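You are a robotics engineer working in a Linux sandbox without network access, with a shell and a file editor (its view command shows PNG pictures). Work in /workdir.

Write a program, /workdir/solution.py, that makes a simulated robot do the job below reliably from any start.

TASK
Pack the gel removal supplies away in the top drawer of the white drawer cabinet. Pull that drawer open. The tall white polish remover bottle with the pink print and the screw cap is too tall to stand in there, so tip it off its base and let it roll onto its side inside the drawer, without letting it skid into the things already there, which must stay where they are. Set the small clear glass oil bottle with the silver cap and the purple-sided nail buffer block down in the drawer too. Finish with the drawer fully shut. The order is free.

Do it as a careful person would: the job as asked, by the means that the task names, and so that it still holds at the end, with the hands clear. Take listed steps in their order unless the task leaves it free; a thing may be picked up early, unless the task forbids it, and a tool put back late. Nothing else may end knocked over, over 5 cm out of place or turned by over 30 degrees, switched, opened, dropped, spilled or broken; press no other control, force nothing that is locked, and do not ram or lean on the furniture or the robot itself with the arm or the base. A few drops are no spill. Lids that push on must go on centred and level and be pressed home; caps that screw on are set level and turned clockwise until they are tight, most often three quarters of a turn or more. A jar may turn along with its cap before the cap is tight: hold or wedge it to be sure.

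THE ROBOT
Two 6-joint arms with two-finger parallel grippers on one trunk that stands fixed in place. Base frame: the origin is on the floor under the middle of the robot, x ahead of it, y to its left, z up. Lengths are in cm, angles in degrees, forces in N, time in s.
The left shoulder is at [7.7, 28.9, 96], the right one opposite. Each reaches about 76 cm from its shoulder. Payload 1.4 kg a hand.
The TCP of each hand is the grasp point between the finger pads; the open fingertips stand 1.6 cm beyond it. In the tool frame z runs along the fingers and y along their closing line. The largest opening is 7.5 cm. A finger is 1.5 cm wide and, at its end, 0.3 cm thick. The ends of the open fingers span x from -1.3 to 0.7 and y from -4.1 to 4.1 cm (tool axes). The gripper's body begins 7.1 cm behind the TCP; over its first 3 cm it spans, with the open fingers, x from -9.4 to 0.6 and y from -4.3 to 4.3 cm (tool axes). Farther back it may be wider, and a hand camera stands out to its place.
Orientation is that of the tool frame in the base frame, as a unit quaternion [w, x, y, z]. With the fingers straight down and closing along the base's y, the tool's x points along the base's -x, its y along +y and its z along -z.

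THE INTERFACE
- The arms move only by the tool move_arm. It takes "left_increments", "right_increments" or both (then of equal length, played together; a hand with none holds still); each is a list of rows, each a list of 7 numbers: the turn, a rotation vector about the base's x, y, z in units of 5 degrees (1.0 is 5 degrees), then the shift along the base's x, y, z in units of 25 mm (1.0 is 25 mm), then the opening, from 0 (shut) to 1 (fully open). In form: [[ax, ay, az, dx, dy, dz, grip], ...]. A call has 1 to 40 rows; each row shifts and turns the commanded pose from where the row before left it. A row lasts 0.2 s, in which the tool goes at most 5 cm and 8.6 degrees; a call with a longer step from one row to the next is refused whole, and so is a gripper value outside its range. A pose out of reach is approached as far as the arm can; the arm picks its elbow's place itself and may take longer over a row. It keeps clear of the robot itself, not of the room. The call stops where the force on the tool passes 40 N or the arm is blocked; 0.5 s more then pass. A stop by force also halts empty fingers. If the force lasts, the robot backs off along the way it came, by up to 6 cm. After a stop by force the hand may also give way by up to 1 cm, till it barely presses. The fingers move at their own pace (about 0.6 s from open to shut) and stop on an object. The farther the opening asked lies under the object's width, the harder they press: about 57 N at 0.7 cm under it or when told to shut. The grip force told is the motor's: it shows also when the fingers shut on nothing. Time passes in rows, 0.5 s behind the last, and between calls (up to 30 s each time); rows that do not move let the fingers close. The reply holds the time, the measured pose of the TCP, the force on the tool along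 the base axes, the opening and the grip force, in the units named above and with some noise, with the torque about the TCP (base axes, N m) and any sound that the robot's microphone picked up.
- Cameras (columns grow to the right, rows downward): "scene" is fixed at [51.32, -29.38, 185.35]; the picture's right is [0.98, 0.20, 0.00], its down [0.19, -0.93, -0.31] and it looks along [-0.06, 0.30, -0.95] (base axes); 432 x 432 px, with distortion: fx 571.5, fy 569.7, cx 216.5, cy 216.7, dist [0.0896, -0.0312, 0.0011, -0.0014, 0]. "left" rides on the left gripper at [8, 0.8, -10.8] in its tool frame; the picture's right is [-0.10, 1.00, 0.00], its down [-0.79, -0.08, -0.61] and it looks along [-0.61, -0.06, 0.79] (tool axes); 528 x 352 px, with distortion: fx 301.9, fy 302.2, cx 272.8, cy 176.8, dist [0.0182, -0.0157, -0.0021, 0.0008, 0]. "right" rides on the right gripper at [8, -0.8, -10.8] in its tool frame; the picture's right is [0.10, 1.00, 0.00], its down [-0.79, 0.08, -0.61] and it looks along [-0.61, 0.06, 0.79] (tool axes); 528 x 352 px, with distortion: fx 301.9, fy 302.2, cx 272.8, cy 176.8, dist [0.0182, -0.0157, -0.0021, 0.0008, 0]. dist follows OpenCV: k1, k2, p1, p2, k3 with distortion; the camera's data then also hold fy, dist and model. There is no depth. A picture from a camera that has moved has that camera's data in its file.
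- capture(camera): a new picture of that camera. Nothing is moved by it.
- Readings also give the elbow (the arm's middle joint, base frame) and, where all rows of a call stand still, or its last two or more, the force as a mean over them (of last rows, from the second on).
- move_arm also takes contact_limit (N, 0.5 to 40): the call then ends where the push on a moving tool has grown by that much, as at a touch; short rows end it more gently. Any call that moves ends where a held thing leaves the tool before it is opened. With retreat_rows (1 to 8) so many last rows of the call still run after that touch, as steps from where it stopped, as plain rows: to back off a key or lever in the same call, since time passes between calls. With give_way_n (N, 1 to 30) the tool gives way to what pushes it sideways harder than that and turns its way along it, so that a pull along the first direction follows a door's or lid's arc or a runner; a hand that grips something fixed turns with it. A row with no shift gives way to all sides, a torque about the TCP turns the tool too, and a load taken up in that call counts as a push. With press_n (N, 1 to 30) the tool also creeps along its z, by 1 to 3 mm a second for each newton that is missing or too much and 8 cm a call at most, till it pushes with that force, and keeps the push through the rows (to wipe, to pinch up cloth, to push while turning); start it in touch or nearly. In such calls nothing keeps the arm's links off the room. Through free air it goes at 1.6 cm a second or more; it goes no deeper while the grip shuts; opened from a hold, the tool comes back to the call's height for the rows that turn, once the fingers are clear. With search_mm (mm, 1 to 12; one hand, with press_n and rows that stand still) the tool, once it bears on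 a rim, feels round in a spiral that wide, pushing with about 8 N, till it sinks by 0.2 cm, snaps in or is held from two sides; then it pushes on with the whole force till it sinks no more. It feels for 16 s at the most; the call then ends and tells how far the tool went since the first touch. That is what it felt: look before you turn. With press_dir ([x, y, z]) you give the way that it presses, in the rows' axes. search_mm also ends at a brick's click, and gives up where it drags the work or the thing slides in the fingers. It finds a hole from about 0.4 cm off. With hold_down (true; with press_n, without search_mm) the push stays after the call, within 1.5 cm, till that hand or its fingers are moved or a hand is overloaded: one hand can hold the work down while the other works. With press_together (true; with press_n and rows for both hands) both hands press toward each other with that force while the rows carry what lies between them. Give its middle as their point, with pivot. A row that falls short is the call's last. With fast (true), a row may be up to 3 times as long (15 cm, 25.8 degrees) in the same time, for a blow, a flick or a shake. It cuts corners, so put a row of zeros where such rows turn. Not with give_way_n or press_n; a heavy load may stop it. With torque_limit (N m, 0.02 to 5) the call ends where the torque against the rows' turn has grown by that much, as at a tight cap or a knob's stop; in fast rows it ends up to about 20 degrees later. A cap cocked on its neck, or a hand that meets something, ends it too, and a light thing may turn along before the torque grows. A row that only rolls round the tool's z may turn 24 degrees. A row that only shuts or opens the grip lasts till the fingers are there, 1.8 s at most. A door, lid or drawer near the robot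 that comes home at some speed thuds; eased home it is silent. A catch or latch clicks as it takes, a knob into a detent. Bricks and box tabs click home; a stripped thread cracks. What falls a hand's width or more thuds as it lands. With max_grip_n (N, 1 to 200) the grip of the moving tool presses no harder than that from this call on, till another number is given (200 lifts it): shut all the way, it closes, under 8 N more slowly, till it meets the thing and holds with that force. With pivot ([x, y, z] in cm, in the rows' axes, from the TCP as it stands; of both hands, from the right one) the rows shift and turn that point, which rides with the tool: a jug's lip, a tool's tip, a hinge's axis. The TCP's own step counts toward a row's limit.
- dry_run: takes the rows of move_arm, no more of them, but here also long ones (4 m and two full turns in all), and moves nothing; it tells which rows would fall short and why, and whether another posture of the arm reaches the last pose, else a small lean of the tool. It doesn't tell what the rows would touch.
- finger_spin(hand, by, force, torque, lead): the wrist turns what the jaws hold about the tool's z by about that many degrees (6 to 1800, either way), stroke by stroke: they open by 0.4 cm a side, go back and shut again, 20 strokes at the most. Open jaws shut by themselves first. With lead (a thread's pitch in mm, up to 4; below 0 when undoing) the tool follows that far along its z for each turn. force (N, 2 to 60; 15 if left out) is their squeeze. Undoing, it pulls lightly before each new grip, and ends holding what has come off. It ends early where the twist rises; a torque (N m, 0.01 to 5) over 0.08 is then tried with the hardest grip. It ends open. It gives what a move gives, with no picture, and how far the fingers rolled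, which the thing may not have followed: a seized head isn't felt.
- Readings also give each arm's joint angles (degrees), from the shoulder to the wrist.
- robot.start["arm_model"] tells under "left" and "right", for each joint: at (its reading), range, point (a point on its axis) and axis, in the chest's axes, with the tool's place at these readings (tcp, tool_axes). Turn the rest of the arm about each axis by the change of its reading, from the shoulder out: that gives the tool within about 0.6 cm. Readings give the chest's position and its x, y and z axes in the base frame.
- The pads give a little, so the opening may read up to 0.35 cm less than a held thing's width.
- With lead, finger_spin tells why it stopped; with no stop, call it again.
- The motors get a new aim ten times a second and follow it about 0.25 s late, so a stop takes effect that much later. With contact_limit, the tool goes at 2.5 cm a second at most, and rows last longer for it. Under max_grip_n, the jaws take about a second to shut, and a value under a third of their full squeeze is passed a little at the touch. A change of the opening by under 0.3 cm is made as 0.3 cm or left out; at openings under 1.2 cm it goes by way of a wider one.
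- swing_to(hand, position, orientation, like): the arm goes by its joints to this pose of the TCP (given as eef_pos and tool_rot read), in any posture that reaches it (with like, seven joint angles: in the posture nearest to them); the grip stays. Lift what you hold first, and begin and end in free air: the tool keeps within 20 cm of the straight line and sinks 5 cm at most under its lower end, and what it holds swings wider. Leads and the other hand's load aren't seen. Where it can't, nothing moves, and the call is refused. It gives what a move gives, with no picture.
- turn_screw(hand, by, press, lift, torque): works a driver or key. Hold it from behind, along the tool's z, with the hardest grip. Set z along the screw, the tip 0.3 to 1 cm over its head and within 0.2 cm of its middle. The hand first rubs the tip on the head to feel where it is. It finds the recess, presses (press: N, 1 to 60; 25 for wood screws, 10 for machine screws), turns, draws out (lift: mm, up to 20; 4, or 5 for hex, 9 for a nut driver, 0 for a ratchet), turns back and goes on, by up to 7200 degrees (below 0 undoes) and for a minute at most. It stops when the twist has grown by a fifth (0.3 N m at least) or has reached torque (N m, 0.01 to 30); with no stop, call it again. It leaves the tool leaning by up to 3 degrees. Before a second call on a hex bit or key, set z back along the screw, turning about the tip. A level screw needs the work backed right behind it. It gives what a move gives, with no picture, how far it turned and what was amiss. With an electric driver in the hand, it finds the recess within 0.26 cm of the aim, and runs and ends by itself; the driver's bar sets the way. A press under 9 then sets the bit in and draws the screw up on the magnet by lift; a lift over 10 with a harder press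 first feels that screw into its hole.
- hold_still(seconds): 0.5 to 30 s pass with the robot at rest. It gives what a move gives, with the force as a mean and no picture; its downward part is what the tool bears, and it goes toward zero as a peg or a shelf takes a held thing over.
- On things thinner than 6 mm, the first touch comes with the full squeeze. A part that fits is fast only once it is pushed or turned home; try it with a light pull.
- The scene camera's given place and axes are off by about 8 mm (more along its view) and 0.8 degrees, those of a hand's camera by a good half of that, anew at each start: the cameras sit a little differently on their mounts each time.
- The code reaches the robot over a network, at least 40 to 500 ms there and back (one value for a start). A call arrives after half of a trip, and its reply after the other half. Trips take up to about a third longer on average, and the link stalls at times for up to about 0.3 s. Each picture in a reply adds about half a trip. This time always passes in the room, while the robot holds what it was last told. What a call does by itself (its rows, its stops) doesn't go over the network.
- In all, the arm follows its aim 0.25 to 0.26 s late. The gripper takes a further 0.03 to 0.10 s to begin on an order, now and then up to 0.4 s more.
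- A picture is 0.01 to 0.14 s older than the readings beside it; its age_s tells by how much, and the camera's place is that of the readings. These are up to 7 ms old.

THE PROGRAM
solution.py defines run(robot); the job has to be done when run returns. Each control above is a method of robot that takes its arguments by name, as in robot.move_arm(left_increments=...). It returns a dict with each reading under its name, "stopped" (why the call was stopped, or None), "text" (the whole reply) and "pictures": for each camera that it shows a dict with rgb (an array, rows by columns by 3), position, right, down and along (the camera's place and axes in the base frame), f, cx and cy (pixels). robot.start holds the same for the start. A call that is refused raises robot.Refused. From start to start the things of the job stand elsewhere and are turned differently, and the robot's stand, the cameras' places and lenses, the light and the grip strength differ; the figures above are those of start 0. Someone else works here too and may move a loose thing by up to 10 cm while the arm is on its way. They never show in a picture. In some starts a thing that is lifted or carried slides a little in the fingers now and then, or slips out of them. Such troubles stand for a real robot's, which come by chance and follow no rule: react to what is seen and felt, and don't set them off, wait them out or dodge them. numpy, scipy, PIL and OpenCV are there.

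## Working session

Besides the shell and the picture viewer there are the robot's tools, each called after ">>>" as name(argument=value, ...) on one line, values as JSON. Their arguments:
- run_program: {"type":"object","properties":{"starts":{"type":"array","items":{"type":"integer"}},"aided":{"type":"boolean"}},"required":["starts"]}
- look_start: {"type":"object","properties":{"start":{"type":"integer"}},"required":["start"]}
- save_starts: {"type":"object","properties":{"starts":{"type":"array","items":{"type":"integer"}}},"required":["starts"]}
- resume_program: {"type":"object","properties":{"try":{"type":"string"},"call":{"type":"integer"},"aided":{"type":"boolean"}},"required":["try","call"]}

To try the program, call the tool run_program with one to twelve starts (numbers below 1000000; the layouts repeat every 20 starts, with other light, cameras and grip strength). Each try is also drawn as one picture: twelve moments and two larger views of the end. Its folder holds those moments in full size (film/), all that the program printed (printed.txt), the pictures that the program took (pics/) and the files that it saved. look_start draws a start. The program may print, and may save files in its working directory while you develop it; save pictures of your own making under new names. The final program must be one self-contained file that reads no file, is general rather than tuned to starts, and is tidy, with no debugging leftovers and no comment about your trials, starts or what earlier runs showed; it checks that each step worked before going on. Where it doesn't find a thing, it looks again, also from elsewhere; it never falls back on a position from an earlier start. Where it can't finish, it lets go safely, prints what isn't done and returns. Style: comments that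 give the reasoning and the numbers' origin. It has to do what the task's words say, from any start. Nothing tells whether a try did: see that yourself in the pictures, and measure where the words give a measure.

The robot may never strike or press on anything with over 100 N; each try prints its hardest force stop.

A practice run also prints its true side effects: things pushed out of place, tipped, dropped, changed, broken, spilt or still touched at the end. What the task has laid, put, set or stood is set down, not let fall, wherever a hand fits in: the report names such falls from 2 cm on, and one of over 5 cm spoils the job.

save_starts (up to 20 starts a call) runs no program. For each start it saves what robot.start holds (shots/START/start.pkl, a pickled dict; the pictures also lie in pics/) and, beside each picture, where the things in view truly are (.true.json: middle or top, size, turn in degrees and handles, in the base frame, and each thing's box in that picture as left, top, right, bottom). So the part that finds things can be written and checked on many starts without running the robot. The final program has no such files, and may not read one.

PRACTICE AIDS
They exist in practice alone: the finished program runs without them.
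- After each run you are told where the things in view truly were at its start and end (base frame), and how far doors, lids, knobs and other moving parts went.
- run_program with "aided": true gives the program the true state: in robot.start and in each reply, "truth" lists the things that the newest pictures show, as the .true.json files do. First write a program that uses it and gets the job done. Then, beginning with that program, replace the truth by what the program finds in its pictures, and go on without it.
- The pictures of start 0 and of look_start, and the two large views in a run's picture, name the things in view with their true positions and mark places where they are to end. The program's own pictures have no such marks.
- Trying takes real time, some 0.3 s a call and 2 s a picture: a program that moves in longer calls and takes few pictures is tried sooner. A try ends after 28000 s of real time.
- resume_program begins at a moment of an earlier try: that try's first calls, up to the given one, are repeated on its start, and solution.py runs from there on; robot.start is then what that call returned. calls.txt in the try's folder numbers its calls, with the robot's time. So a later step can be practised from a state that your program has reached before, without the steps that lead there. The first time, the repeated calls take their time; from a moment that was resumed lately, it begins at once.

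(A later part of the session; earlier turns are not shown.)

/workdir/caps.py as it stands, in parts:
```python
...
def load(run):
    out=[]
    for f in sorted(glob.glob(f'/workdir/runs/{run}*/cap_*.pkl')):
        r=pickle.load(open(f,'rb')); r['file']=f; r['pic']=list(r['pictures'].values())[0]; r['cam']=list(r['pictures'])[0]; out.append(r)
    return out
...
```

```bash
cd /workdir && cat src/40_body.py
```

```text
# --------------------------------------------------------------------------
# Moving.
# --------------------------------------------------------------------------

FULL_GAP = 7.5
ROW_SHIFT, ROW_TURN = 2.5, 5.0      # the units of move_arm's rows
MAX_ROWS = 40
# Friction leaves each joint this far behind its command; measured by swinging the joints to and fro.
DEAD_BAND = np.array([0.2, 0.65, 0.35, 0.3, 0.3, 0.3])
PARK = {"left": np.array([25.0, -5.0, 110.0, 50.0, 0.0, 0.0]),
        "right": np.array([-25.0, -5.0, 110.0, 50.0, 0.0, 0.0])}


class Trouble(Exception):
    """A step didn't come out as it should."""


def paced(p, R, speed):
    """A path's poses at the ends of rows of 0.2 s; a turn of 2 degrees counts like a shift of 1 cm."""
    turns = to_rotvec(R[1:] @ np.swapaxes(R[:-1], 1, 2))
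    length = np.maximum(np.linalg.norm(np.diff(p, axis=0), axis=1), np.linalg.norm(turns, axis=1) / 2) + 1e-6
    gone = np.r_[0, np.cumsum(length)]
    count = int(np.ceil(gone[-1] / (0.2 * speed))) + 2
    pace = np.minimum(np.minimum(np.arange(1, count + 1), np.arange(count, 0, -1)), 3.0)
    marks = np.r_[0, np.cumsum(pace)] / pace.sum() * gone[-1]
    leg = np.clip(np.searchsorted(gone, marks) - 1, 0, len(length) - 1)
    part = ((marks - gone[leg]) / length[leg])[:, None]
    return p[leg] + part * (p[leg + 1] - p[leg]), from_rotvec(part * turns[leg]) @ R[leg]


class Hand:
    """One arm: where it is, what it would hit, and moves along planned paths.

    The joints are soft, so the tool rests a little off its command (aim).  Each
    joint is led by its dead band, and what is left over in free air (slack) is
    learnt and aimed off.  The softness also makes touching safe: the tool presses
    with about 4 N for each cm that its aim lies beyond what it touches.
    """

    def __init__(self, robot, name, readings):
        self.robot = robot
        self.name = name
        self.readings = readings        # the latest reply, shared between the hands
        self.arm = Arm(robot.start, name)
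        self.aim = self.read_pose()
        self.slack = np.zeros(6)        # aim less reading in free air: shift and rotation vector
        self.skew = np.zeros(3)         # true less read orientation, about the wrist's axes
        self.opening = FULL_GAP
        self.load = None                # what is held: name, its centre and axes in the tool's frame
        self.other = None
        self.room = None
        # The camera in the tool's frame, with the open fingers in its picture.
        p, R = self.aim
        self.camera = View(robot.start["pictures"][name]).moved(R.T, p, -p)
        for body in finger_bodies(FULL_GAP):
            self.camera.hide(body, 12)

    # ---- state

    def read(self, key):
        return self.readings[f"{self.name}_{key}"]

    def read_pose(self):
        w, x, y, z = self.read("tool_rot")
        return np.array(self.read("eef_pos"), float), Rotation.from_quat([x, y, z, w]).as_matrix()

    def joints(self):
        return self.arm.inverse(*self.read_pose())[0]

    def wrist_axes(self, p, R):
        """The tool's axes without the last joint's roll; the wrist's play turns about these."""
        return R @ turn(2, -self.arm.inverse(p, R)[0][..., 5])

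    def pose(self):
        """Where the tool truly is, as far as known."""
        p, R = self.read_pose()
        return p, from_rotvec(self.wrist_axes(p, R) @ self.skew) @ R

    def held(self):
        """The thing in the fingers, where it is now."""
        name, centre, axes = self.load
        p, R = self.pose()
        return Thing(name, p + R @ centre, R @ axes)

    # ---- planning

    def clearance(self, q, gap, without=(), graze=False, now=False):
        """Least distance of the arm from everything else, for a stack of joint positions.

        With graze the fingers may come down close to the desk or the drawer's floor.  Plans
        count on an empty hand and the other arm parked; with now, both are taken as they are.
        """
        centres, radii, tips = self.arm.balls(q, gap)
        if now and self.load:
            p, R, _ = self.arm.forward(q)
            local, more = Thing(*self.load).balls()
            centres = np.concatenate([centres, p[..., None, :] + local @ np.swapaxes(R, -1, -2)], -2)
            radii = np.r_[radii, more]
        leeway = np.where(np.arange(len(radii)) < tips, 3.0, 0.5) if graze else 0.0
        near = np.min([b.distance(centres) for b in self.room.supports()], 0) + leeway
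        for box in self.room.obstacles(without):
            near = np.minimum(near, box.distance(centres))
        theirs, their_radii, _ = self.other.arm.balls(self.other.joints() if now else PARK[self.other.name], FULL_GAP)
        for c, r in zip(theirs[their_radii > 1.5][::2], their_radii[their_radii > 1.5][::2]):
            near = np.minimum(near, np.linalg.norm(centres - c, axis=-1) - r - 4.0)
        return (near - radii).min(-1)

    def quality(self, p, R, gap, **kind):
        """How well poses can be taken, in cm of clearance; 3 degrees short of a joint's limit count as 1 cm."""
        if not len(p):
            return np.zeros(0)
        q, margin = self.arm.inverse(p, R)
        value = np.array(margin / 3.0)
        reached = value > 0
        if reached.any():
            value[reached] = np.minimum(value[reached], self.clearance(q[reached], gap, **kind))
        return value

    def route(self, goal):
        """A path through the joints' space, by two points on the way, that keeps well clear of everything."""
        start = self.joints()
        rng = np.random.default_rng(0)
        share = np.linspace(0, 1, 9)[1:, None]
        ends = self.clearance(np.array([start, goal]), self.opening, now=True)
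        for count, spread in ((1, 0.0), (150, 12.0), (600, 35.0)):
            at = np.sort(rng.uniform(0, 1, (count, 2, 1)), 1)
            vias = start + at * (goal - start) + spread * rng.normal(size=(count, 2, 6)) * [0.7, 1, 1, 1, 0.5, 0.5]
            vias[..., 1] -= spread * rng.uniform(0, 2, (count, 1))       # a shoulder that leans back lifts the hand
            vias = np.clip(vias, JOINT_LOW + 3, JOINT_HIGH - 3)
            stops = [np.broadcast_to(start, (count, 6)), vias[:, 0], vias[:, 1], np.broadcast_to(goal, (count, 6))]
            q = np.concatenate([a[:, None] + share * (b - a)[:, None] for a, b in zip(stops, stops[1:])], 1)
            free = self.clearance(q, self.opening, now=True)
            steps = np.abs(np.diff(q, axis=1, prepend=stops[0][:, None])) @ [1, 1, 0.8, 0.4, 0.3, 0.2]
            cost = (steps * (1 + np.maximum(4.0 - free, 0) ** 2)).sum(1)
            passable = free.min(1) > min(1.5, ends.min() - 0.3)
            if passable.any() and (spread or free.min() > min(4.0, ends.min() - 0.1)):
                best = np.where(passable, cost, np.inf).argmin()
                return np.concatenate([np.linspace(a[best], b[best], 20) for a, b in zip(stops, stops[1:])])
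        raise Trouble(f"the {self.name} arm finds no free way")

    # ---- moving

    def send(self, rows, **options):
        """Play rows of (turn, shift); returns why they were stopped, or None."""
        grip = float(np.clip(self.opening / FULL_GAP, 0, 1))
        rows = np.reshape(rows, (-1, 6))
        for first in range(0, len(rows), MAX_ROWS):
            part = rows[first:first + MAX_ROWS]
            scaled = [[*map(float, r[:3] / ROW_TURN), *map(float, r[3:] / ROW_SHIFT), grip] for r in part]
            reply = self.robot.move_arm(**{f"{self.name}_increments": scaled}, **options)
            self.readings.update(reply)
            short = "out of reach" in reply["text"]
            if reply["stopped"] or short:
                # Either way the robot drops the rest of the command and holds where it is.
                self.aim = self.read_pose()
                return reply["stopped"] or "out of reach"
            p, R = self.aim
            for r in part:
                p, R = p + r[3:], from_rotvec(r[:3]) @ R
            self.aim = p, R
        return None

    def follow(self, p, R, speed, strain=0.0):
        """Take the tool through true poses at a speed in cm/s, easing in and out.

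        strain is a shift of the aim that is there from the first row on, to keep up a push.
        """
        p, R = np.reshape(p, (-1, 3)), np.reshape(R, (-1, 3, 3))
        R = from_rotvec(-self.wrist_axes(p, R) @ self.skew) @ R
        p, R = (np.concatenate([[now], ahead]) for now, ahead in zip(self.read_pose(), (p, R)))
        p, R = paced(p, R, speed)

        q = self.arm.inverse(p, R)[0]
        lead = np.zeros_like(q)
        for i, step in enumerate(np.diff(q, axis=0)):
            lead[i + 1] = np.clip(lead[i] + 4.0 * step, -DEAD_BAND, DEAD_BAND)
        (p0, R0, _), (p1, R1, _) = self.arm.forward(q), self.arm.forward(q + lead)
        p = p + p1 - p0 + self.slack[:3] + strain
        R = from_rotvec(self.slack[3:]) @ R1 @ np.swapaxes(R0, 1, 2) @ R

        # The old aim may lie some way off; it is blended into the path in steps of about 0.7 cm.
        shift, twist = self.aim[0] - p[0], to_rotvec(self.aim[1] @ R[0].T)
        count = int(max(np.linalg.norm(shift), np.linalg.norm(twist) / 2) / 0.7) + 1
        index = np.maximum(np.arange(1 - count, len(p)), 0)
        left = np.clip(1 - np.arange(len(index)) / count, 0, 1)[:, None]
        p, R = p[index] + left * shift, from_rotvec(left * twist) @ R[index]
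        return self.send(np.c_[to_rotvec(R[1:] @ np.swapaxes(R[:-1], 1, 2)), np.diff(p, axis=0)])

    def glide(self, p, R, speed):
        """Follow poses through free air, and learn the slack from where the tool comes to rest."""
        stopped = self.follow(p, R, speed)
        if stopped:
            raise Trouble(f"the {self.name} arm was stopped: {stopped}")
        there, axes = self.pose()
        miss = np.r_[np.reshape(p, (-1, 3))[-1] - there, to_rotvec(np.reshape(R, (-1, 3, 3))[-1] @ axes.T)]
        limit = np.repeat([2.0, 4.0], 3)
        self.slack = np.clip(self.slack + 0.7 * miss, -limit, limit)
        return np.linalg.norm(miss[:3])

    def move(self, p, R=None, speed=8.0, within=np.inf):
        """Straight through free air, and again till the tool is within so many cm."""
        R = self.pose()[1] if R is None else R
        for attempt in range(3):
            if self.glide(p, R, speed) < within:
                break

    def travel(self, p, R):
        """To a pose by a free way.  Only one arm works at a time."""
        self.other.park()
        self.travel_joints(self.arm.inverse(p, R)[0])

    def travel_joints(self, goal):
        p, R, _ = self.arm.forward(self.route(goal))
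        self.glide(p[1:], R[1:], 13.0 if self.load else 18.0)

    def park(self):
        if np.abs(PARK[self.name] - self.joints()).max() > 10:
            self.travel_joints(PARK[self.name])

    def fingers(self, opening, force=None):
        """Open or shut the fingers, and wait for them."""
        self.opening = opening
        self.send(np.zeros((3, 6)), **({"max_grip_n": force} if force else {}))
        return self.read("finger_gap")

    def relax(self):
        """Take the strain off: aim at where the tool is, so that it doesn't jump when it comes free."""
        self.follow(*self.pose(), 8.0)
```

```bash
cd /workdir && cat src/60_plans.py
```

```text
# --------------------------------------------------------------------------
# Choosing grips, places and paths.  Every plan has a cost; the cheapest is
# taken, and one that can't be carried out costs infinitely much.
# --------------------------------------------------------------------------

FINGERTIP = 1.6         # the fingertips stand this far beyond the TCP
STAND_OFF = 9.0         # a thing is looked at from this far back along the fingers
HANDLE_GAP = 3.6        # round the 1.2 cm bar; the far finger still fits between bar and drawer front
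FORK_GAP = 1.7          # well under the 2.8 cm of the remover's cap


def risk(clearance, wanted=3.0, least=0.7):
    """The cost of having little room.  The hand is placed to about 0.5 cm."""
    return np.where(clearance > least, np.maximum(wanted - clearance, 0) ** 2, np.inf)


def open_for(width, spare):
    return min(FULL_GAP, width + spare)


class Grips:
    """Candidate poses of the tool on a thing, with the width gripped and a cost for each."""

    def __init__(self, p, R, width, cost):
        self.p, self.R = np.broadcast_to(p, R.shape[:-1]).copy(), R
        self.width, self.cost = np.broadcast_to(width, len(R)), np.broadcast_to(cost, len(R))


def grips_on(thing):
    """The fingers always close along a level line, on two opposite faces or round a bottle."""
    foot = thing.centre - UP * thing.height / 2
    if thing.name == REMOVER and thing.upright:
        # On the straight wall, just under the shoulder; the cap then stays short of the palm.
        tilt, towards = grid(range(0, 61, 5), range(-180, 180, 15))
        return Grips(foot + 8.0 * UP, leaning(tilt, towards), 4.8, (tilt / 50) ** 2)
    box = thing.box()
    if thing.name == OIL and thing.upright:
        # On two faces of the glass, which leaves the cap alone.
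        tilt, quarter = grid(range(-20, 51, 5), range(4))
        return Grips(foot + 3.0 * UP, leaning(tilt, box.yaw + 90 * quarter), 3.5, (tilt / 40) ** 2)
    if thing.name != BUFFER:
        # A lying bottle is taken across, at the height on it that an upright one is taken at.
        axis = thing.axes[:, 2]
        tilt, half = grid(range(-50, 61, 5), range(2))
        along = (8.0 if thing.name == REMOVER else 3.0) - thing.size[2] / 2
        return Grips(thing.centre + along * axis + 0.2 * UP, leaning(tilt, bearing(axis) + 180 * half),
                     thing.size[0], (tilt / 60) ** 2)
    tilt, quarter = grid(range(-20, 36, 5), range(4))
    width = 2 * box.half[(quarter.astype(int) + 1) % 2]
    # The fingertips go down to the desk.  A leaning finger's lowest corner is its trailing one
    # (0.7 cm from the TCP) or its leading one (1.3 cm); the pads' middle is put over the buffer's.
    t = np.radians(tilt)
    lowest = FINGERTIP * np.cos(t) + np.maximum(0.7 * np.sin(t), -1.3 * np.sin(t))
    behind = 1.0 * np.sin(t) + 0.3 * np.cos(t)
    p = foot + lowest[:, None] * UP - behind[:, None] * heading(box.yaw + 90 * quarter)
    return Grips(p, leaning(tilt, box.yaw + 90 * quarter), width, (tilt / 30) ** 2 + (width - 2.7) / 3)


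def pick_costs(hand, thing, grips):
    """From the clearance at the grip, on the way in, and with the thing lifted."""
    gap = open_for(grips.width.max(), 3.5)
    free = np.full(len(grips.R), np.inf)
    for offset in (0.0, -0.5 * STAND_OFF * grips.R[:, :, 2], -STAND_OFF * grips.R[:, :, 2], 5.0 * UP):
        live = free > 0
        there = hand.quality((grips.p + offset)[live], grips.R[live], gap, without=[thing.name], graze=True)
        free[live] = np.minimum(free[live], there)
    return risk(free) + grips.cost


class Places:
    """Candidate poses of a thing that is set down, with a cost for each."""

    def __init__(self, name, feet, cost, lying=False, yaws=range(-180, 180, 15)):
        keep = np.flatnonzero(np.isfinite(cost))
        index, yaw = grid(keep, yaws)
        self.name, self.cost = name, cost[index.astype(int)]
        self.centre = feet[index.astype(int)] + UP * SIZE[name][0 if lying else 2] / 2
        self.axes = turn(2, yaw) @ turn(1, 90.0 if lying else 0.0)

    def thing(self, i):
        return Thing(self.name, self.centre[i], self.axes[i])


def footroom(room, name, feet):
    """Free space round a thing that stands at these spots."""
    radius = SIZE[name][0] / 2 if name == REMOVER else np.hypot(*SIZE[name][:2]) / 2
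    return np.min([b.distance(feet + 1.0 * UP) for b in room.obstacles(without=[name])], 0) - radius


def room_to_fall(room, feet):
    """Free space round the remover as it falls from these spots towards the cabinet.

    It turns about the far edge of its base, and its cap has to pass under the cabinet's upper rail.
    """
    radius, _, height = np.array(SIZE[REMOVER]) / [2, 2, 1]
    ahead = FRONT_U - room.to_room(feet)[..., 0] - radius
    rail = np.hypot(np.maximum(ahead, 0), GAP_TOP_Z - DRAWER_Z) - np.hypot(height, radius + 1.4)
    lane = feet[..., None, :] + np.arange(-1, 16, 2.0)[:, None] * room.axes[:, 0] + 1.0 * UP
    others = room.contents + [t.box() for name, t in room.things.items() if name != REMOVER]
    return np.min([b.distance(lane).min(-1) - radius for b in others] + [rail + 0.5], 0)


def drawer_places(room, name, lying=False):
    """Spots on the free floor of the open drawer."""
    u, v = grid(np.arange(INSIDE_U - room.pull + 3, FRONT_U - 3, 1.5), np.arange(-10.5, 10.6, 1.5))
    feet = room.to_base(np.c_[u, v, np.full(len(u), DRAWER_Z)])
    free = footroom(room, name, feet)
    if name != REMOVER:
        return Places(name, feet, risk(free, 3.5, 1.2) / 2)
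    # The bottle is to lie along the drawer, for so it can't roll when the drawer moves,
    # and to one side, which leaves room for the other things.
    cost = risk(np.minimum(free, room_to_fall(room, feet)), 3.5, 1.2) + np.abs(np.abs(v) - 7.0) / 4
    if lying:
        return Places(name, feet + 4.5 * room.axes[:, 0], cost, True, room.yaw + np.array([0, 180]))
    return Places(name, feet, cost)


def desk_places(room, name, lying=False):
    """Spots near the desk's corner by the cabinet, which both arms reach."""
    u, v = grid(DESK_U + np.arange(6, 27, 4.0), DESK_V + np.arange(6, 27, 4.0))
    feet = room.to_base(np.c_[u, v, np.full(len(u), DESK_Z)])
    free = footroom(room, name, feet)
    if lying:
        free = np.minimum(free, np.minimum(u - DESK_U, v - DESK_V)) - SIZE[name][2] / 4
    return Places(name, feet, risk(free, 4.0, 2.0) + (u - DESK_U + v - DESK_V) / 60, lying, range(-180, 180, 30))


def put_poses(hand, places, centre, axes, width):
    """Tool poses that put a thing, held as given in the tool's frame, at the places; and their costs."""
    R = places.axes @ axes.T
    p = places.centre - R @ centre
    free = np.full(len(p), np.inf)
    for rise in (0.0, 4.0, 9.0):
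        live = free > 0
        there = hand.quality(p[live] + rise * UP, R[live], open_for(width, 2.0), without=[places.name], graze=True)
        free[live] = np.minimum(free[live], there)
    return p, R, risk(free) + places.cost


def in_tool(thing, p, R):
    return R.T @ (thing.centre - p), R.T @ thing.axes


class Carry:
    """A plan to take a thing with one hand and one grip to one of some places."""

    def __init__(self, cost=np.inf, hand=None, p=None, R=None, width=None, places=None):
        self.cost, self.hand, self.p, self.R, self.width, self.places = cost, hand, p, R, width, places


def carries(hand, thing, places, known):
    """For each place, the cheapest way of this hand to bring the thing there: costs, and which of the grips.

    What a place costs depends only on how the thing sits in the fingers; known keeps that between calls.
    """
    grips = grips_on(thing)
    picks = pick_costs(hand, thing, grips)
    costs, chosen = np.full(len(places.cost), np.inf), np.zeros(len(places.cost), int)
    for i in np.flatnonzero(np.isfinite(picks)):
        centre, axes = in_tool(thing, grips.p[i], grips.R[i])
        kind = (hand.name, *np.round(axes[:, 2], 2), grips.width[i])
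        if kind not in known:
            known[kind] = put_poses(hand, places, centre, axes, grips.width[i])[2]
        better = picks[i] + known[kind] < costs
        costs[better], chosen[better] = picks[i] + known[kind][better], i
    return costs, chosen, grips


def plan_direct(hands, thing, places, known):
    best = Carry()
    for hand in hands:
        costs, chosen, grips = carries(hand, thing, places, known)
        if costs.size and costs.min() < best.cost:
            i = chosen[costs.argmin()]
            best = Carry(costs.min(), hand, grips.p[i], grips.R[i], grips.width[i], places)
    return best


def plan_carry(hands, thing, goals):
    """The next carry that brings a thing to one of the goals: directly, or by way of the desk.

    On the desk it can be handed to the other arm, taken with another grip, or stood up.
    """
    known = {}
    best = plan_direct(hands, thing, goals, known)
    stops = desk_places(hands[0].room, thing.name)
    for hand in hands:
        if best.cost < 2.5:
            break
        costs, chosen, grips = carries(hand, thing, stops, {})
        tried = set()
        for j in np.argsort(costs):
            # The things look the same after half a turn, the bottles after a quarter or any.
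            period = {REMOVER: 1, OIL: 90, BUFFER: 180}[thing.name]
            kind = (*stops.centre[j].round(), round(float(bearing(stops.axes[j][:, 0]))) % period)
            if costs[j] + 2.0 >= best.cost or len(tried) > 40:
                break
            if kind not in tried:
                tried.add(kind)
                total = costs[j] + 2.0 + plan_direct(hands, stops.thing(j), goals, known).cost
                if total < best.cost:
                    i, stop = chosen[j], copy.copy(stops)
                    stop.cost = np.where(np.arange(len(costs)) == j, 0.0, stops.cost + 5.0)
                    best = Carry(total, hand, grips.p[i], grips.R[i], grips.width[i], stop)
    return best


def plan_pull(hand):
    """How this hand can draw the drawer out: cost, and tool poses from where the drawer is to open.

    One finger goes behind the bar and one before it.  The tool leans forward to
    reach the shut drawer and rises about the bar as it comes near the robot.
    """
    room = hand.room
    pull, first, last, roll, aside = grid(range(26, 38), range(25, 50, 5), (5, 12, 20, 30), (-90, 90), (-20, 0, 20))
    out = room.pull + np.linspace(0, 1, 9) * (pull[:, None] - room.pull)
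    tilt = first[:, None] + out / pull[:, None] * (last - first)[:, None]
    R = leaning(tilt, room.yaw, roll[:, None]) @ turn(1, aside[:, None])
    p = room.to_base([0, 0, HANDLE_Z]) - out[..., None] * room.axes[:, 0]
    free = hand.quality(p, R, HANDLE_GAP, without=["drawer"], graze=True).min(1)
    # The aim runs ahead of the dragging drawer, and the hand has to come off the bar.
    for beyond in (2.0 * room.axes[:, 0], 3.5 * R[:, -1, :, 2]):
        free = np.minimum(free, hand.quality(p[:, -1] - beyond, R[:, -1], HANDLE_GAP, without=["drawer"]))
    cost = risk(free, 1.8, 0.4) + (37 - pull) / 3 + np.abs(aside) / 15 + np.abs(first - 35) / 20 + np.abs(last - 20) / 30
    i = cost.argmin()
    return cost[i], p[i], R[i]


def plan_tip(hand):
    """How this hand can push the standing remover over: cost, and tool poses from short of it to past its balance.

    The fingers, a little open, are a fork for the cap: it can't slide off to the side, so the bottle
    falls straight along the drawer.  It is past its balance when the cap has gone about 5 cm.
    """
    room = hand.room
    cap = room.things[REMOVER].centre + (SIZE[REMOVER][2] / 2 - 1.0) * UP
    tilt, = grid(range(10, 61, 5))
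    R = leaning(tilt, room.yaw)
    # The fingers' slanted edges touch, 1 cm up from their ends.
    touch = cap - 1.1 * room.axes[:, 0] - R @ [-1.9, 0.0, 0.6]
    p = touch[:, None] + np.linspace(-2.5, 6.5, 4)[:, None] * room.axes[:, 0]
    R = np.repeat(R[:, None], 4, 1)
    cost = risk(hand.quality(p, R, FORK_GAP, without=[REMOVER]).min(1)) + np.abs(tilt - 40) / 30
    i = cost.argmin()
    return cost[i], p[i], R[i]


def plan_push(hand):
    """How this hand can push the drawer in: cost, and tool poses from short of its front to shut.

    The shut fingers press on the front, over the handle, where nothing can hook them on leaving.
    """
    room = hand.room
    first, last, roll, aside = grid((15, 25, 35, 45), (30, 40, 50, 60), range(-90, 91, 30), (-6, 0, 6))
    u = FRONT_U - np.linspace(room.pull + 2.5, 0, 9)
    R = leaning(last[:, None] + (u - FRONT_U) / 38 * (last - first)[:, None], room.yaw, roll[:, None])
    tips = room.to_base(np.stack(np.broadcast_arrays(u, aside[:, None], HANDLE_Z + 3.0), -1))
    p = tips - R @ [-0.3, 0.0, FINGERTIP]
    # The front is meant to be touched, so the arm is checked as if it stayed 2 cm short of it.
    free = hand.quality(p[:, 1:] - 2.0 * room.axes[:, 0], R[:, 1:], 0.0, without=["drawer"]).min(1)
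    free = np.minimum(free, hand.quality(p[:, 0], R[:, 0], 0.0))
    free = np.minimum(free, hand.arm.inverse(p[:, -1] + 3.0 * room.axes[:, 0], R[:, -1])[1])
    cost = risk(free, 2.0, 0.4) + np.abs(aside) / 20 + np.abs(last - 40) / 30
    i = cost.argmin()
    return cost[i], p[i], R[i]


def plan_view(hand, points, along, distance):
    """A pose from which the hand's camera sees points, as nearly along a direction as it can: cost and pose."""
    target = np.mean(points, 0)
    tilt, towards, roll, reach, high = grid(range(-10, 61, 10), range(-180, 180, 15), (-60, -30, 0, 30, 60),
                                            distance * np.array([0.7, 0.85, 1.0, 1.2]), (6, 15))
    R = leaning(tilt, towards, roll)
    # The fingers fill the picture's lower part, so the target is put some degrees over the camera's axis.
    sight = apply(R @ turn(1, high), hand.camera.axes[:, 2])
    eye = target - reach[:, None] * sight
    p = eye - R @ hand.camera.eye
    cost = np.degrees(np.arccos(np.clip(sight @ unit(along), -1, 1))) / 10 + np.abs(reach / distance - 1) * 3
    seen = hand.camera.shows(hand.camera.project((points - p[:, None]) @ R))
    cost += np.abs(roll) / 90 + 8 * (1 - seen.mean(1)) + np.where(hand.arm.inverse(p, R)[1] > 7, 0, np.inf)
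    few = np.argsort(cost)[:600]
    line = eye[few, None] + np.linspace(0, 0.8, 9)[:, None] * (target - eye[few])[:, None]
    hidden = np.min([b.distance(line).min(1) for b in hand.room.supports() + hand.room.fixtures()], 0) < 2.0
    cost = cost[few] + risk(hand.quality(p[few], R[few], FULL_GAP), 4.0, 2.3) + np.where(hidden, np.inf, 0)
    i = few[cost.argmin()]
    return cost.min(), p[i], R[i]
```

```bash
cd /workdir && cat dev/aided2.py dev/e5.py b.sh caps.py mont.py
```

```text
import pickle
np.set_printoptions(precision=2,suppress=True,linewidth=190)
TN={REMOVER:'polish remover bottle',OIL:'cuticle oil bottle',BUFFER:'nail buffer'}
class Job:
    def __init__(s,robot):
        s.robot=robot; s.readings=dict(robot.start); s.n=0; s.cont={}
        s.hands={n:Hand(robot,n,s.readings) for n in HANDS}
        s.truth=s.snap('scene','init')['truth']
        t=s.tr('top drawer'); ax=-np.array(t['axis']); H=np.array(t['handles'][0])+unit(ax)*t['now']
        s.room=Room(H,bearing(ax)); s.room.pull=t['now']
        for n,m in (HANDS,HANDS[::-1]): s.hands[n].other=s.hands[m]; s.hands[n].room=s.room
        s.absorb()
    def tr(s,name): return next((t for t in s.truth if t['name']==name),None)
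    def snap(s,cam,tag,**more):
        r=s.robot.capture(camera=cam); r={**s.readings,**r,**more}; r['tag']=tag; r.pop('arm_model',None)
        if hasattr(s,'room'): r['room']=(s.room.origin,s.room.yaw)
        pickle.dump(r,open(f'cap_{s.n:02d}_{cam}_{tag}.pkl','wb')); s.n+=1
        return r
    def update(s,cam='scene',tag='upd'):
        s.truth=s.snap(cam,tag)['truth']; s.absorb()
    def absorb(s):
        room=s.room
        t=s.tr('top drawer')
        if t: room.pull=t['now']
        cont=[]; held=[h.load[0] for h in s.hands.values() if h.load]
        for t in s.truth:
            name=next((n for n in TN if TN[n]==t['name']),None)
            if name==BUFFER and abs(t['size'][1]-2.7)>.01: name=None
            if name in held: continue
            if name:
                c=np.array(t['centre'])
                if t['tilt']>45:
                    lid=s.tr('lid' if name==REMOVER else 'oil brush cap')
                    a=bearing(np.array(lid['centre'])-c) if lid and name!=BUFFER else t['yaw']+90
                    room.things[name]=Thing(name,c,turn(2,a)@turn(1,90))
                else: room.things[name]=Thing(name,[c[0],c[1],t['foot_top_z'][0]+SIZE[name][2]/2],turn(2,t['yaw']))
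            elif 'size' in t and 'centre' in t and room.in_drawer(t['centre']) and t['name'] not in ('lid','oil brush cap'):
                cont.append((t['name'],room.to_room(t['centre'])+[room.pull,0,0],t['size'],t['yaw']))
        if len(cont)>=len(s.cont): s.cont=cont
        room.contents=[Box(room.to_base(c-[room.pull,0,0]),z,y) for _,c,z,y in s.cont]
    def log(s,h,tag,p=None):
        print(f"{s.readings['time_s']:.1f} {h.name} {tag}",'at',s.room.to_room(h.pose()[0]),'err','' if p is None else h.pose()[0]-p,'slack',h.slack[:3],'F',h.read('contact_force'),'gap',h.read('finger_gap'),h.read('grasp_force'),[l[:90] for l in s.readings['text'].split('\n') if not l.startswith(('left_','right_','chest','time_s','left joints','right joints'))] or '')
    def view(s,h,pts,along,dist,tag):
        h.opening=FULL_GAP
        m,p,R=plan_view(h,s.room.to_base(pts),s.room.axes@along,dist)
        print('view',h.name,tag,round(m,1))
        if m<9: h.travel(p,R); s.update(h.name,tag); return True
    def best(s,plan):
        pl={n:plan(h) for n,h in s.hands.items()}; n=min(pl,key=lambda n:pl[n][0])
        if not np.isfinite(pl[n][0]): raise Trouble('no plan '+plan.__name__)
        return (s.hands[n],*pl[n][1:])
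    def cab(s,h,tag): return s.view(h,np.stack(grid([FRONT_U],(-15,0,15),(25,40,55,66)),-1),[.75,0,-.65],45,tag)
    def open_drawer(s):
        h,p,R=s.best(plan_pull)
        z=R[0][:,2]; h.opening=3.6; u=s.room.axes[:,0]
        h.travel(p[0]-8*z,R[0]); s.snap(h.name,'prehandle')
        h.move(p[0]-3.5*z,R[0],within=.3)
        h.follow(p[0],R[0],4); s.log(h,'at handle',p[0])
        h.fingers(0,30); s.log(h,'gripped',p[0])
        h.follow(p[1:],R[1:],7.0); s.log(h,'pulled',p[-1])
        h.relax(); h.fingers(3.6); s.log(h,'open',p[-1])
        h.move(h.pose()[0]-3.5*R[-1][:,2]); h.move(h.pose()[0]+5*UP); s.room.pull=-s.room.to_room(p[-1])[0]
        s.look_drawer(h,'drawer'); s.update(tag='opened'); print('pull',s.room.pull,'contents',s.cont); s.main=h
    def look_drawer(s,h,tag):
        s.view(h,np.stack(grid(np.linspace(FRONT_U-s.room.pull,0,5),(-12,0,12),[DRAWER_Z+3]),-1),[0.15,0,-1],45,tag)
    def moved(s,thing): 
        d=s.room.things[thing.name].centre-thing.centre
        if np.linalg.norm(d)>.7: print('MOVED',thing.name,d,bearing(s.room.things[thing.name].axes[:,0])-bearing(thing.axes[:,0])); return True
    def pick(s,c,thing):
        h,p,R=c.hand,c.p,c.R; z=R[:,2]
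        h.opening=FULL_GAP
        h.travel(p-STAND_OFF*z,R); s.update(h.name,'pre_'+thing.name[:3])
        if s.moved(thing): return False
        h.opening=open_for(c.width,3.5)
        h.move(p-4*z,R,within=.4); s.update(h.name,'pre2_'+thing.name[:3])
        if s.moved(thing): print('late'); h.move(p-STAND_OFF*z,R); return False
        if thing.name==BUFFER:
            for depth in np.arange(.2,2,.5):
                h.follow(p-depth*UP,R,3)
                if h.pose()[0][2]-(p[2]-depth)>.4: break
            s.log(h,'at desk',p); h.follow(h.pose()[0]+.1*UP,R,3)
        else: h.follow(p,R,4)
        s.log(h,'at',p); s.slack0=h.slack.copy()
        h.fingers(0,GRIP_FORCE[thing.name]); s.log(h,'grip',p)
        h.load=(thing.name,*in_tool(thing,*h.pose())); del s.room.things[thing.name]
        h.move(p+5*UP,speed=6); s.log(h,'lifted',p+5*UP); r=s.snap(h.name,'held_'+thing.name[:3]); s.cmp(h,r)
        if h.read('finger_gap')<c.width-1.2: print('LOST'); raise Trouble('lost')
        return True
    def cmp(s,h,r):
        for t in r['truth']:
            if t['name']==TN[h.load[0]] and t['size'][1]!=2.6: print('   true-thought',np.array(t['centre'])-h.held().centre+UP*(SIZE[h.load[0]][2]-t['size'][2])/2,t['tilt'])
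    def put(s,c):
        h,places=c.hand,c.places
        p,R,val=put_poses(h,places,*h.load[1:],c.width); i=val.argmin(); p,R=p[i],R[i]
        print('put at',s.room.to_room(places.centre[i]),val[i],'tool z',R[:,2])
        h.travel(p+9*UP,R); s.log(h,'above',p+9*UP); s.cmp(h,s.snap(h.name,'carried_'+places.name[:3]))
        h.move(p+3*UP,R,speed=6)
        for depth in np.arange(.4,3.5,.6):
            h.follow(p-depth*UP,R,2.5)
            if h.pose()[0][2]-(p[2]-depth)>.5: break
        s.log(h,'touch',p)
        s.room.things[places.name]=h.held(); h.load=None; h.slack=s.slack0
        h.relax(); h.fingers(open_for(c.width,2.0)); s.log(h,'released',p)
        h.move(h.pose()[0]+9*UP,speed=7); s.update(h.name,'put_'+places.name[:3])
        print('now at',s.room.to_room(s.room.things[places.name].centre))
    def carry(s,name):
        for leg in range(6):
            th=s.room.things[name]; G=drawer_places(s.room,name)
            if s.room.in_drawer(th.centre): return True
            c=plan_carry(list(s.hands.values()),th,G)
            if c.hand is None: print('no plan',name); return
            try:
                if s.pick(c,th):
                    s.put(c)
                    if c.places is G: return True
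            except Trouble as e:
                print('TROUBLE',e,s.readings['text'][-300:]); h=c.hand; s.snap(h.name,'trouble')
                if h.read('finger_gap')>c.width-1.2 and h.load: raise
                h.load=None; s.room.things[name]=th; h.opening=FULL_GAP; h.move(h.pose()[0]+8*UP); s.update(h.name,'lost'); h.park(); s.update(tag='lost')
                print('after trouble',s.room.to_room(s.room.things[name].centre),s.room.things[name].upright)
    def tip(s):
        h,p,R=s.best(plan_tip); print('tip',h.name,R[0][:,2])
        h.opening=FULL_GAP; h.travel(p[0]+[0,0,6]-2*s.room.axes[:,0],R[0]); s.snap(h.name,'pretip0'); h.fingers(FORK_GAP)
        h.move(p[0],R[0],within=.3); s.update(h.name,'pretip')
        b0=s.room.to_room(s.room.things[REMOVER].centre)
        h.follow(p[-1],R[-1],2.0); s.log(h,'tipped',p[-1])
        h.move(p[0]+5*UP,R[0]); s.look_drawer(h,'lying')
        b=s.room.things[REMOVER]
        print('BOTTLE',b0,'->',s.room.to_room(b.centre),'axis',b.axes[:,2]@s.room.axes)
    def shut(s):
        h,p,R=s.best(plan_push); u=s.room.axes[:,0]; print('push',h.name,R[0][:,2],R[-1][:,2],R[0][:,0],s.room.to_room(p[0]),s.room.to_room(p[-1]))
        h.fingers(0,10); h.travel(p[0]+6*UP,R[0])
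        h.move(p[0],R[0],within=.5)
        h.follow(p[1:],R[1:],5.0); s.log(h,'pushed',p[-1]); s.update(h.name,'pushed'); print('pull',s.room.pull)
        for k in (2,3.5):
            h.follow(p[-1],R[-1],3.0,strain=k*u); s.log(h,'pressed',p[-1])
        h.move(p[-1]-4*u+2*UP,R[-1]); s.cab(h,'shut'); print('pull',s.room.pull)
GRIP_FORCE = {REMOVER: 20.0, OIL: 15.0, BUFFER: 8.0}
def run(robot):
    j=Job(robot); L=j.hands['left']
    for h in j.hands.values(): h.park()
    j.update(tag='parked')
    for n in HANDS:
        h=j.hands[n]
        j.cab(h,'cab')
        if n=='left':
            for k,v in enumerate((34,52)): j.view(h,np.stack(grid((-25,-14,-3),v+np.array([-12,0,12]),[DESK_Z+3]),-1),[.5,.1,-.85],42,f'desk{k}')
    j.open_drawer()
    if j.room.things[REMOVER].upright and j.carry(REMOVER): j.tip()
    j.carry(BUFFER); j.carry(OIL)
    j.look_drawer(j.main,'packed')
    for n,t in j.room.things.items(): print(n,j.room.to_room(t.centre)+[j.room.pull,0,0])
    j.shut()
    for h in j.hands.values(): h.park()
    j.update(tag='end')
cd /workdir; cat src/[1-6]*.py "$@" > solution.py
import glob,pickle,sys,cv2,os
from mont import mont
def load(run):
    out=[]
    for f in sorted(glob.glob(f'/workdir/runs/{run}*/cap_*.pkl')):
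        r=pickle.load(open(f,'rb')); r['file']=f; r['pic']=list(r['pictures'].values())[0]; r['cam']=list(r['pictures'])[0]; out.append(r)
    return out
if __name__=='__main__':
    C=load(sys.argv[1]); idx=eval(sys.argv[2]); cols=int(sys.argv[3]) if len(sys.argv)>3 else 3
    mont([C[i]['pic']['rgb'][...,::-1].copy() for i in idx],cols,'view/a.png',labels=list(idx),scale=float(sys.argv[4]) if len(sys.argv)>4 else 1)
import sys, cv2, numpy as np
def mont(files, cols, out, scale=1.0, labels=None):
    ims=[]
    for i,f in enumerate(files):
        im=cv2.imread(f) if isinstance(f,str) else f.copy()
        if scale!=1: im=cv2.resize(im,None,fx=scale,fy=scale,interpolation=cv2.INTER_AREA if scale<1 else cv2.INTER_CUBIC)
        cv2.putText(im,str(labels[i] if labels is not None else i),(4,16),cv2.FONT_HERSHEY_SIMPLEX,0.5,(0,255,255),1)
        ims.append(im)
    h=max(i.shape[0] for i in ims); w=max(i.shape[1] for i in ims)
    rows=(len(ims)+cols-1)//cols
    M=np.zeros((rows*h,cols*w,3),np.uint8)
    for k,im in enumerate(ims):
        M[(k//cols)*h:(k//cols)*h+im.shape[0],(k%cols)*w:(k%cols)*w+im.shape[1]]=im
    cv2.imwrite(out,M)
```

```bash
cd /workdir && ls runs/013_start1 runs/013_start1/film && python3 -c "
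from caps import load
C=load('013_start1')
for i,c in enumerate(C): print(i,c['cam'],c['tag'],c['time_s'])
for i in range(len(C)):
  if C[i]['tag'] in ('pretip','lying'):
    for t in C[i]['truth']: print(i,t)
"; cat runs/013_start1/calls.txt | sed -n 25,70p | cut -c1-200
```

```text
runs/013_start1:
calls.txt
cap_00_scene_init.pkl
cap_01_scene_parked.pkl
cap_02_left_cab.pkl
cap_03_left_desk0.pkl
cap_04_left_desk1.pkl
cap_05_right_cab.pkl
cap_06_right_prehandle.pkl
cap_07_right_drawer.pkl
cap_08_scene_opened.pkl
cap_09_left_pre_pol.pkl
cap_10_left_pre2_pol.pkl
cap_11_left_held_pol.pkl
cap_12_left_carried_pol.pkl
cap_13_left_put_pol.pkl
cap_14_right_pretip0.pkl
cap_15_right_pretip.pkl
cap_16_right_lying.pkl
cap_17_left_pre_nai.pkl
cap_18_left_pre2_nai.pkl
cap_19_left_held_nai.pkl
cap_20_left_carried_nai.pkl
cap_21_left_put_nai.pkl
cap_22_right_pre_nai.pkl
cap_23_right_pre2_nai.pkl
cap_24_right_held_nai.pkl
cap_25_right_carried_nai.pkl
cap_26_right_put_nai.pkl
cap_27_left_pre_oil.pkl
cap_28_left_pre2_oil.pkl
cap_29_left_held_oil.pkl
cap_30_left_carried_oil.pkl
cap_31_left_put_oil.pkl
cap_32_right_pre_oil.pkl
cap_33_right_pre2_oil.pkl
cap_34_right_held_oil.pkl
cap_35_right_carried_oil.pkl
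cap_36_right_put_oil.pkl
cap_37_right_packed.pkl
cap_38_right_pushed.pkl
film
film.png
pics
printed.txt
solution.py

runs/013_start1/film:
00_0s.png
01_11s.png
02_27s.png
03_47s.png
04_63s.png
05_89s.png
06_120s.png
07_147s.png
08_177s.png
09_213s.png
10_254s.png
11_303s.png
0 scene init 0.0
1 scene parked 4.9
2 left cab 10.9
3 left desk0 14.5
4 left desk1 16.5
5 right cab 22.2
6 right prehandle 27.2
7 right drawer 49.4
8 scene opened 49.4
9 left pre_pol 55.3
10 left pre2_pol 57.2
11 left held_pol 65.2
12 left carried_pol 73.8
13 left put_pol 84.0
14 right pretip0 93.0
15 right pretip 98.3
16 right lying 109.9
17 left pre_nai 120.5
18 left pre2_nai 122.4
19 left held_nai 133.1
20 left carried_nai 139.4
21 left put_nai 149.5
22 right pre_nai 158.0
23 right pre2_nai 159.9
24 right held_nai 169.5
25 right carried_nai 176.5
26 right put_nai 189.4
27 left pre_oil 199.5
28 left pre2_oil 201.4
29 left held_oil 209.5
30 left carried_oil 213.1
31 left put_oil 223.2
32 right pre_oil 234.0
33 right pre2_oil 235.9
34 right held_oil 243.4
35 right carried_oil 249.4
36 right put_oil 261.4
37 right packed 264.8
38 right pushed 284.3
15 {'name': 'top drawer', 'centre': [48.7, -18.0, 58.9], 'handles': [[29.2, -18.0, 60.7]], 'moves': 'slides', 'axis': [-1.0, 0.0, 0.0], 'now': 34.77, 'shut_open': [0.0, 41.5]}
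15 {'name': 'polish remover bottle', 'centre': [50.9, -11.0, 63.2], 'size': [4.8, 4.8, 13.3], 'yaw': -121.0, 'tilt': 0, 'foot_top_z': [56.5, 69.8]}
15 {'name': 'top drawer inside', 'top': [57.3, -18.0, 56.6], 'size': [28.0, 44.2], 'yaw': -90.0}
15 {'name': 'cuticle oil bottle', 'centre': [48.0, 36.8, 78.6], 'size': [3.5, 3.5, 5.2], 'yaw': -90.0, 'tilt': 0, 'foot_top_z': [76.0, 81.2]}
15 {'name': 'nail buffer', 'centre': [42.3, 31.9, 76.6], 'size': [3.6, 2.7, 1.3], 'yaw': 78.0, 'tilt': 0, 'foot_top_z': [76.0, 77.3]}
15 {'name': 'lid', 'centre': [50.9, -11.0, 69.3], 'size': [2.8, 2.8, 1.8], 'yaw': -121.0, 'tilt': 0, 'foot_top_z': [68.4, 70.2]}
15 {'name': 'nail brush', 'centre': [42.3, -14.0, 58.2], 'size': [9.5, 3.6, 3.4], 'yaw': -82.0, 'tilt': 0, 'foot_top_z': [56.5, 59.9]}
15 {'name': 'nail buffer', 'centre': [46.3, -24.5, 57.2], 'size': [3.6, 2.6, 1.3], 'yaw': -85.0, 'tilt': 0, 'foot_top_z': [56.5, 57.8]}
15 {'name': 'nail buffer', 'centre': [41.3, -24.5, 57.2], 'size': [3.6, 2.6, 1.3], 'yaw': -96.0, 'tilt': 0, 'foot_top_z': [56.5, 57.8]}
15 {'name': 'oil brush cap', 'centre': [48.0, 36.8, 80.2], 'size': [1.7, 1.7, 6.0], 'yaw': -90.0, 'tilt': 0, 'foot_top_z': [77.2, 83.2]}
15 {'name': 'desk towel', 'centre': [69.9, 14.1, 76.3], 'corners': [[75.5, 8.5, 76.3], [75.6, 19.4, 76.3], [64.6, 19.6, 76.1], [64.6, 8.6, 76.1]], 'top_z': 77.8, 'own_corners': [[64.6, 19.6, 76.1], [64.4, 19.1, 76.3], [64.6, 19.0, 76.5], [65.0, 19.4, 76.6]], 'lies_open': 0.28}
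15 {'name': 'lint-free wipe', 'centre': [68.5, 34.8, 76.1], 'corners': [[72.2, 32.1, 76.1], [70.8, 38.0, 76.1], [64.7, 37.4, 76.1], [66.2, 31.5, 76.1]], 'top_z': 76.1, 'own_corners': [[64.7, 37.4, 76.1], [66.2, 31.5, 76.1], [72.2, 32.1, 76.1], [70.8, 38.0, 76.1]], 'lies_open': 1.0}
15 {'name': 'second drawer', 'centre': [83.5, -18.0, 48.3], 'handles': [[64.0, -18.0, 50.1]], 'moves': 'slides', 'axis': [-1.0, 0.0, 0.0], 'now': 0.0, 'shut_open': [0.0, 41.5]}
15 {'name': 'lint-free wipe', 'centre': [66.9, 26.1, 76.1], 'corners': [[70.1, 28.4, 76.2], [64.2, 29.9, 76.1], [63.6, 23.9, 76.2], [69.5, 22.4, 76.1]], 'top_z': 76.2, 'own_corners': [[64.2, 29.9, 76.1], [63.6, 23.9, 76.2], [69.5, 22.4, 76.1], [70.1, 28.4, 76.2]], 'lies_open': 1.0}
15 {'name': 'swatch stick', 'centre': [70.5, 50.3, 76.5], 'size': [10.0, 1.0, 0.3], 'yaw': 86.0, 'tilt': 0, 'foot_top_z': [76.3, 76.6]}
16 {'name': 'top drawer', 'centre': [48.7, -18.0, 58.9], 'handles': [[29.3, -18.0, 60.7]], 'moves': 'slides', 'axis': [-1.0, 0.0, 0.0], 'now': 34.74, 'shut_open': [0.0, 41.5]}
16 {'name': 'polish remover bottle', 'centre': [57.7, -10.6, 63.2], 'size': [4.8, 4.8, 13.3], 'yaw': -137.0, 'tilt': 0, 'foot_top_z': [56.5, 69.8]}
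16 {'name': 'top drawer inside', 'top': [57.4, -18.0, 56.6], 'size': [28.0, 44.2], 'yaw': -90.0}
16 {'name': 'cuticle oil bottle', 'centre': [48.0, 36.8, 78.6], 'size': [3.5, 3.5, 5.2], 'yaw': -90.0, 'tilt': 0, 'foot_top_z': [76.0, 81.2]}
16 {'name': 'nail buffer', 'centre': [42.3, 31.9, 76.6], 'size': [3.6, 2.7, 1.3], 'yaw': 78.0, 'tilt': 0, 'foot_top_z': [76.0, 77.3]}
16 {'name': 'oil brush cap', 'centre': [48.0, 36.8, 80.2], 'size': [1.7, 1.7, 6.0], 'yaw': -90.0, 'tilt': 0, 'foot_top_z': [77.2, 83.2]}
16 {'name': 'lid', 'centre': [57.7, -10.6, 69.3], 'size': [2.8, 2.8, 1.8], 'yaw': -137.0, 'tilt': 0, 'foot_top_z': [68.4, 70.2]}
16 {'name': 'nail brush', 'centre': [42.4, -14.0, 58.2], 'size': [9.5, 3.6, 3.4], 'yaw': -82.0, 'tilt': 0, 'foot_top_z': [56.5, 59.9]}
16 {'name': 'nail buffer', 'centre': [46.4, -24.5, 57.2], 'size': [3.6, 2.6, 1.3], 'yaw': -85.0, 'tilt': 0, 'foot_top_z': [56.5, 57.8]}
16 {'name': 'nail buffer', 'centre': [41.4, -24.5, 57.2], 'size': [3.6, 2.6, 1.3], 'yaw': -96.0, 'tilt': 0, 'foot_top_z': [56.5, 57.8]}
16 {'name': 'desk towel', 'centre': [69.9, 14.1, 76.3], 'corners': [[75.5, 8.5, 76.3], [75.6, 19.4, 76.3], [64.6, 19.6, 76.1], [64.6, 8.6, 76.1]], 'top_z': 77.8, 'own_corners': [[64.6, 19.6, 76.1], [64.4, 19.1, 76.3], [64.6, 19.0, 76.5], [65.0, 19.4, 76.6]], 'lies_open': 0.28}
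16 {'name': 'lint-free wipe', 'centre': [68.5, 34.8, 76.1], 'corners': [[72.2, 32.1, 76.1], [70.8, 38.0, 76.1], [64.7, 37.4, 76.1], [66.2, 31.5, 76.1]], 'top_z': 76.1, 'own_corners': [[64.7, 37.4, 76.1], [66.2, 31.5, 76.1], [72.2, 32.1, 76.1], [70.8, 38.0, 76.1]], 'lies_open': 1.0}
16 {'name': 'lint-free wipe', 'centre': [66.9, 26.1, 76.1], 'corners': [[70.1, 28.4, 76.2], [64.2, 29.9, 76.1], [63.6, 23.9, 76.2], [69.5, 22.4, 76.1]], 'top_z': 76.2, 'own_corners': [[64.2, 29.9, 76.1], [63.6, 23.9, 76.2], [69.5, 22.4, 76.1], [70.1, 28.4, 76.2]], 'lies_open': 1.0}
16 {'name': 'swatch stick', 'centre': [70.5, 50.3, 76.5], 'size': [10.0, 1.0, 0.3], 'yaw': 86.0, 'tilt': 0, 'foot_top_z': [76.3, 76.6]}
25 49.5 s capture
26 49.7 s capture
27 52.7 s move_arm
28 55.3 s move_arm
29 55.4 s capture
30 57.2 s move_arm
31 57.3 s capture
32 59.6 s move_arm
33 63.0 s move_arm
34 65.2 s move_arm
35 65.2 s capture
36 73.8 s move_arm
37 73.9 s capture
38 76.2 s move_arm
39 78.5 s move_arm
40 79.7 s move_arm
41 81.5 s move_arm
42 84.0 s move_arm
43 84.1 s capture
44 89.4 s move_arm
45 93.0 s move_arm
46 93.1 s capture
47 96.5 s move_arm
48 98.3 s move_arm
49 98.4 s capture
50 104.0 s move_arm
51 106.6 s move_arm
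52 109.9 s move_arm
53 110.0 s capture
54 115.4 s move_arm
55 120.5 s move_arm
56 120.5 s capture
57 122.4 s move_arm
58 122.5 s capture
59 124.9 s move_arm
60 126.1 s move_arm
61 127.5 s move_arm
62 131.1 s move_arm
63 133.1 s move_arm
64 133.2 s capture
65 139.4 s move_arm
66 139.5 s capture
67 141.8 s move_arm
68 144.4 s move_arm
69 145.8 s move_arm
70 147.2 s move_arm
```

```bash
cd /workdir && python3 caps.py 013_start1 '[12,13,14,15,16,37]' 3 1
```

```text
(no output)
```

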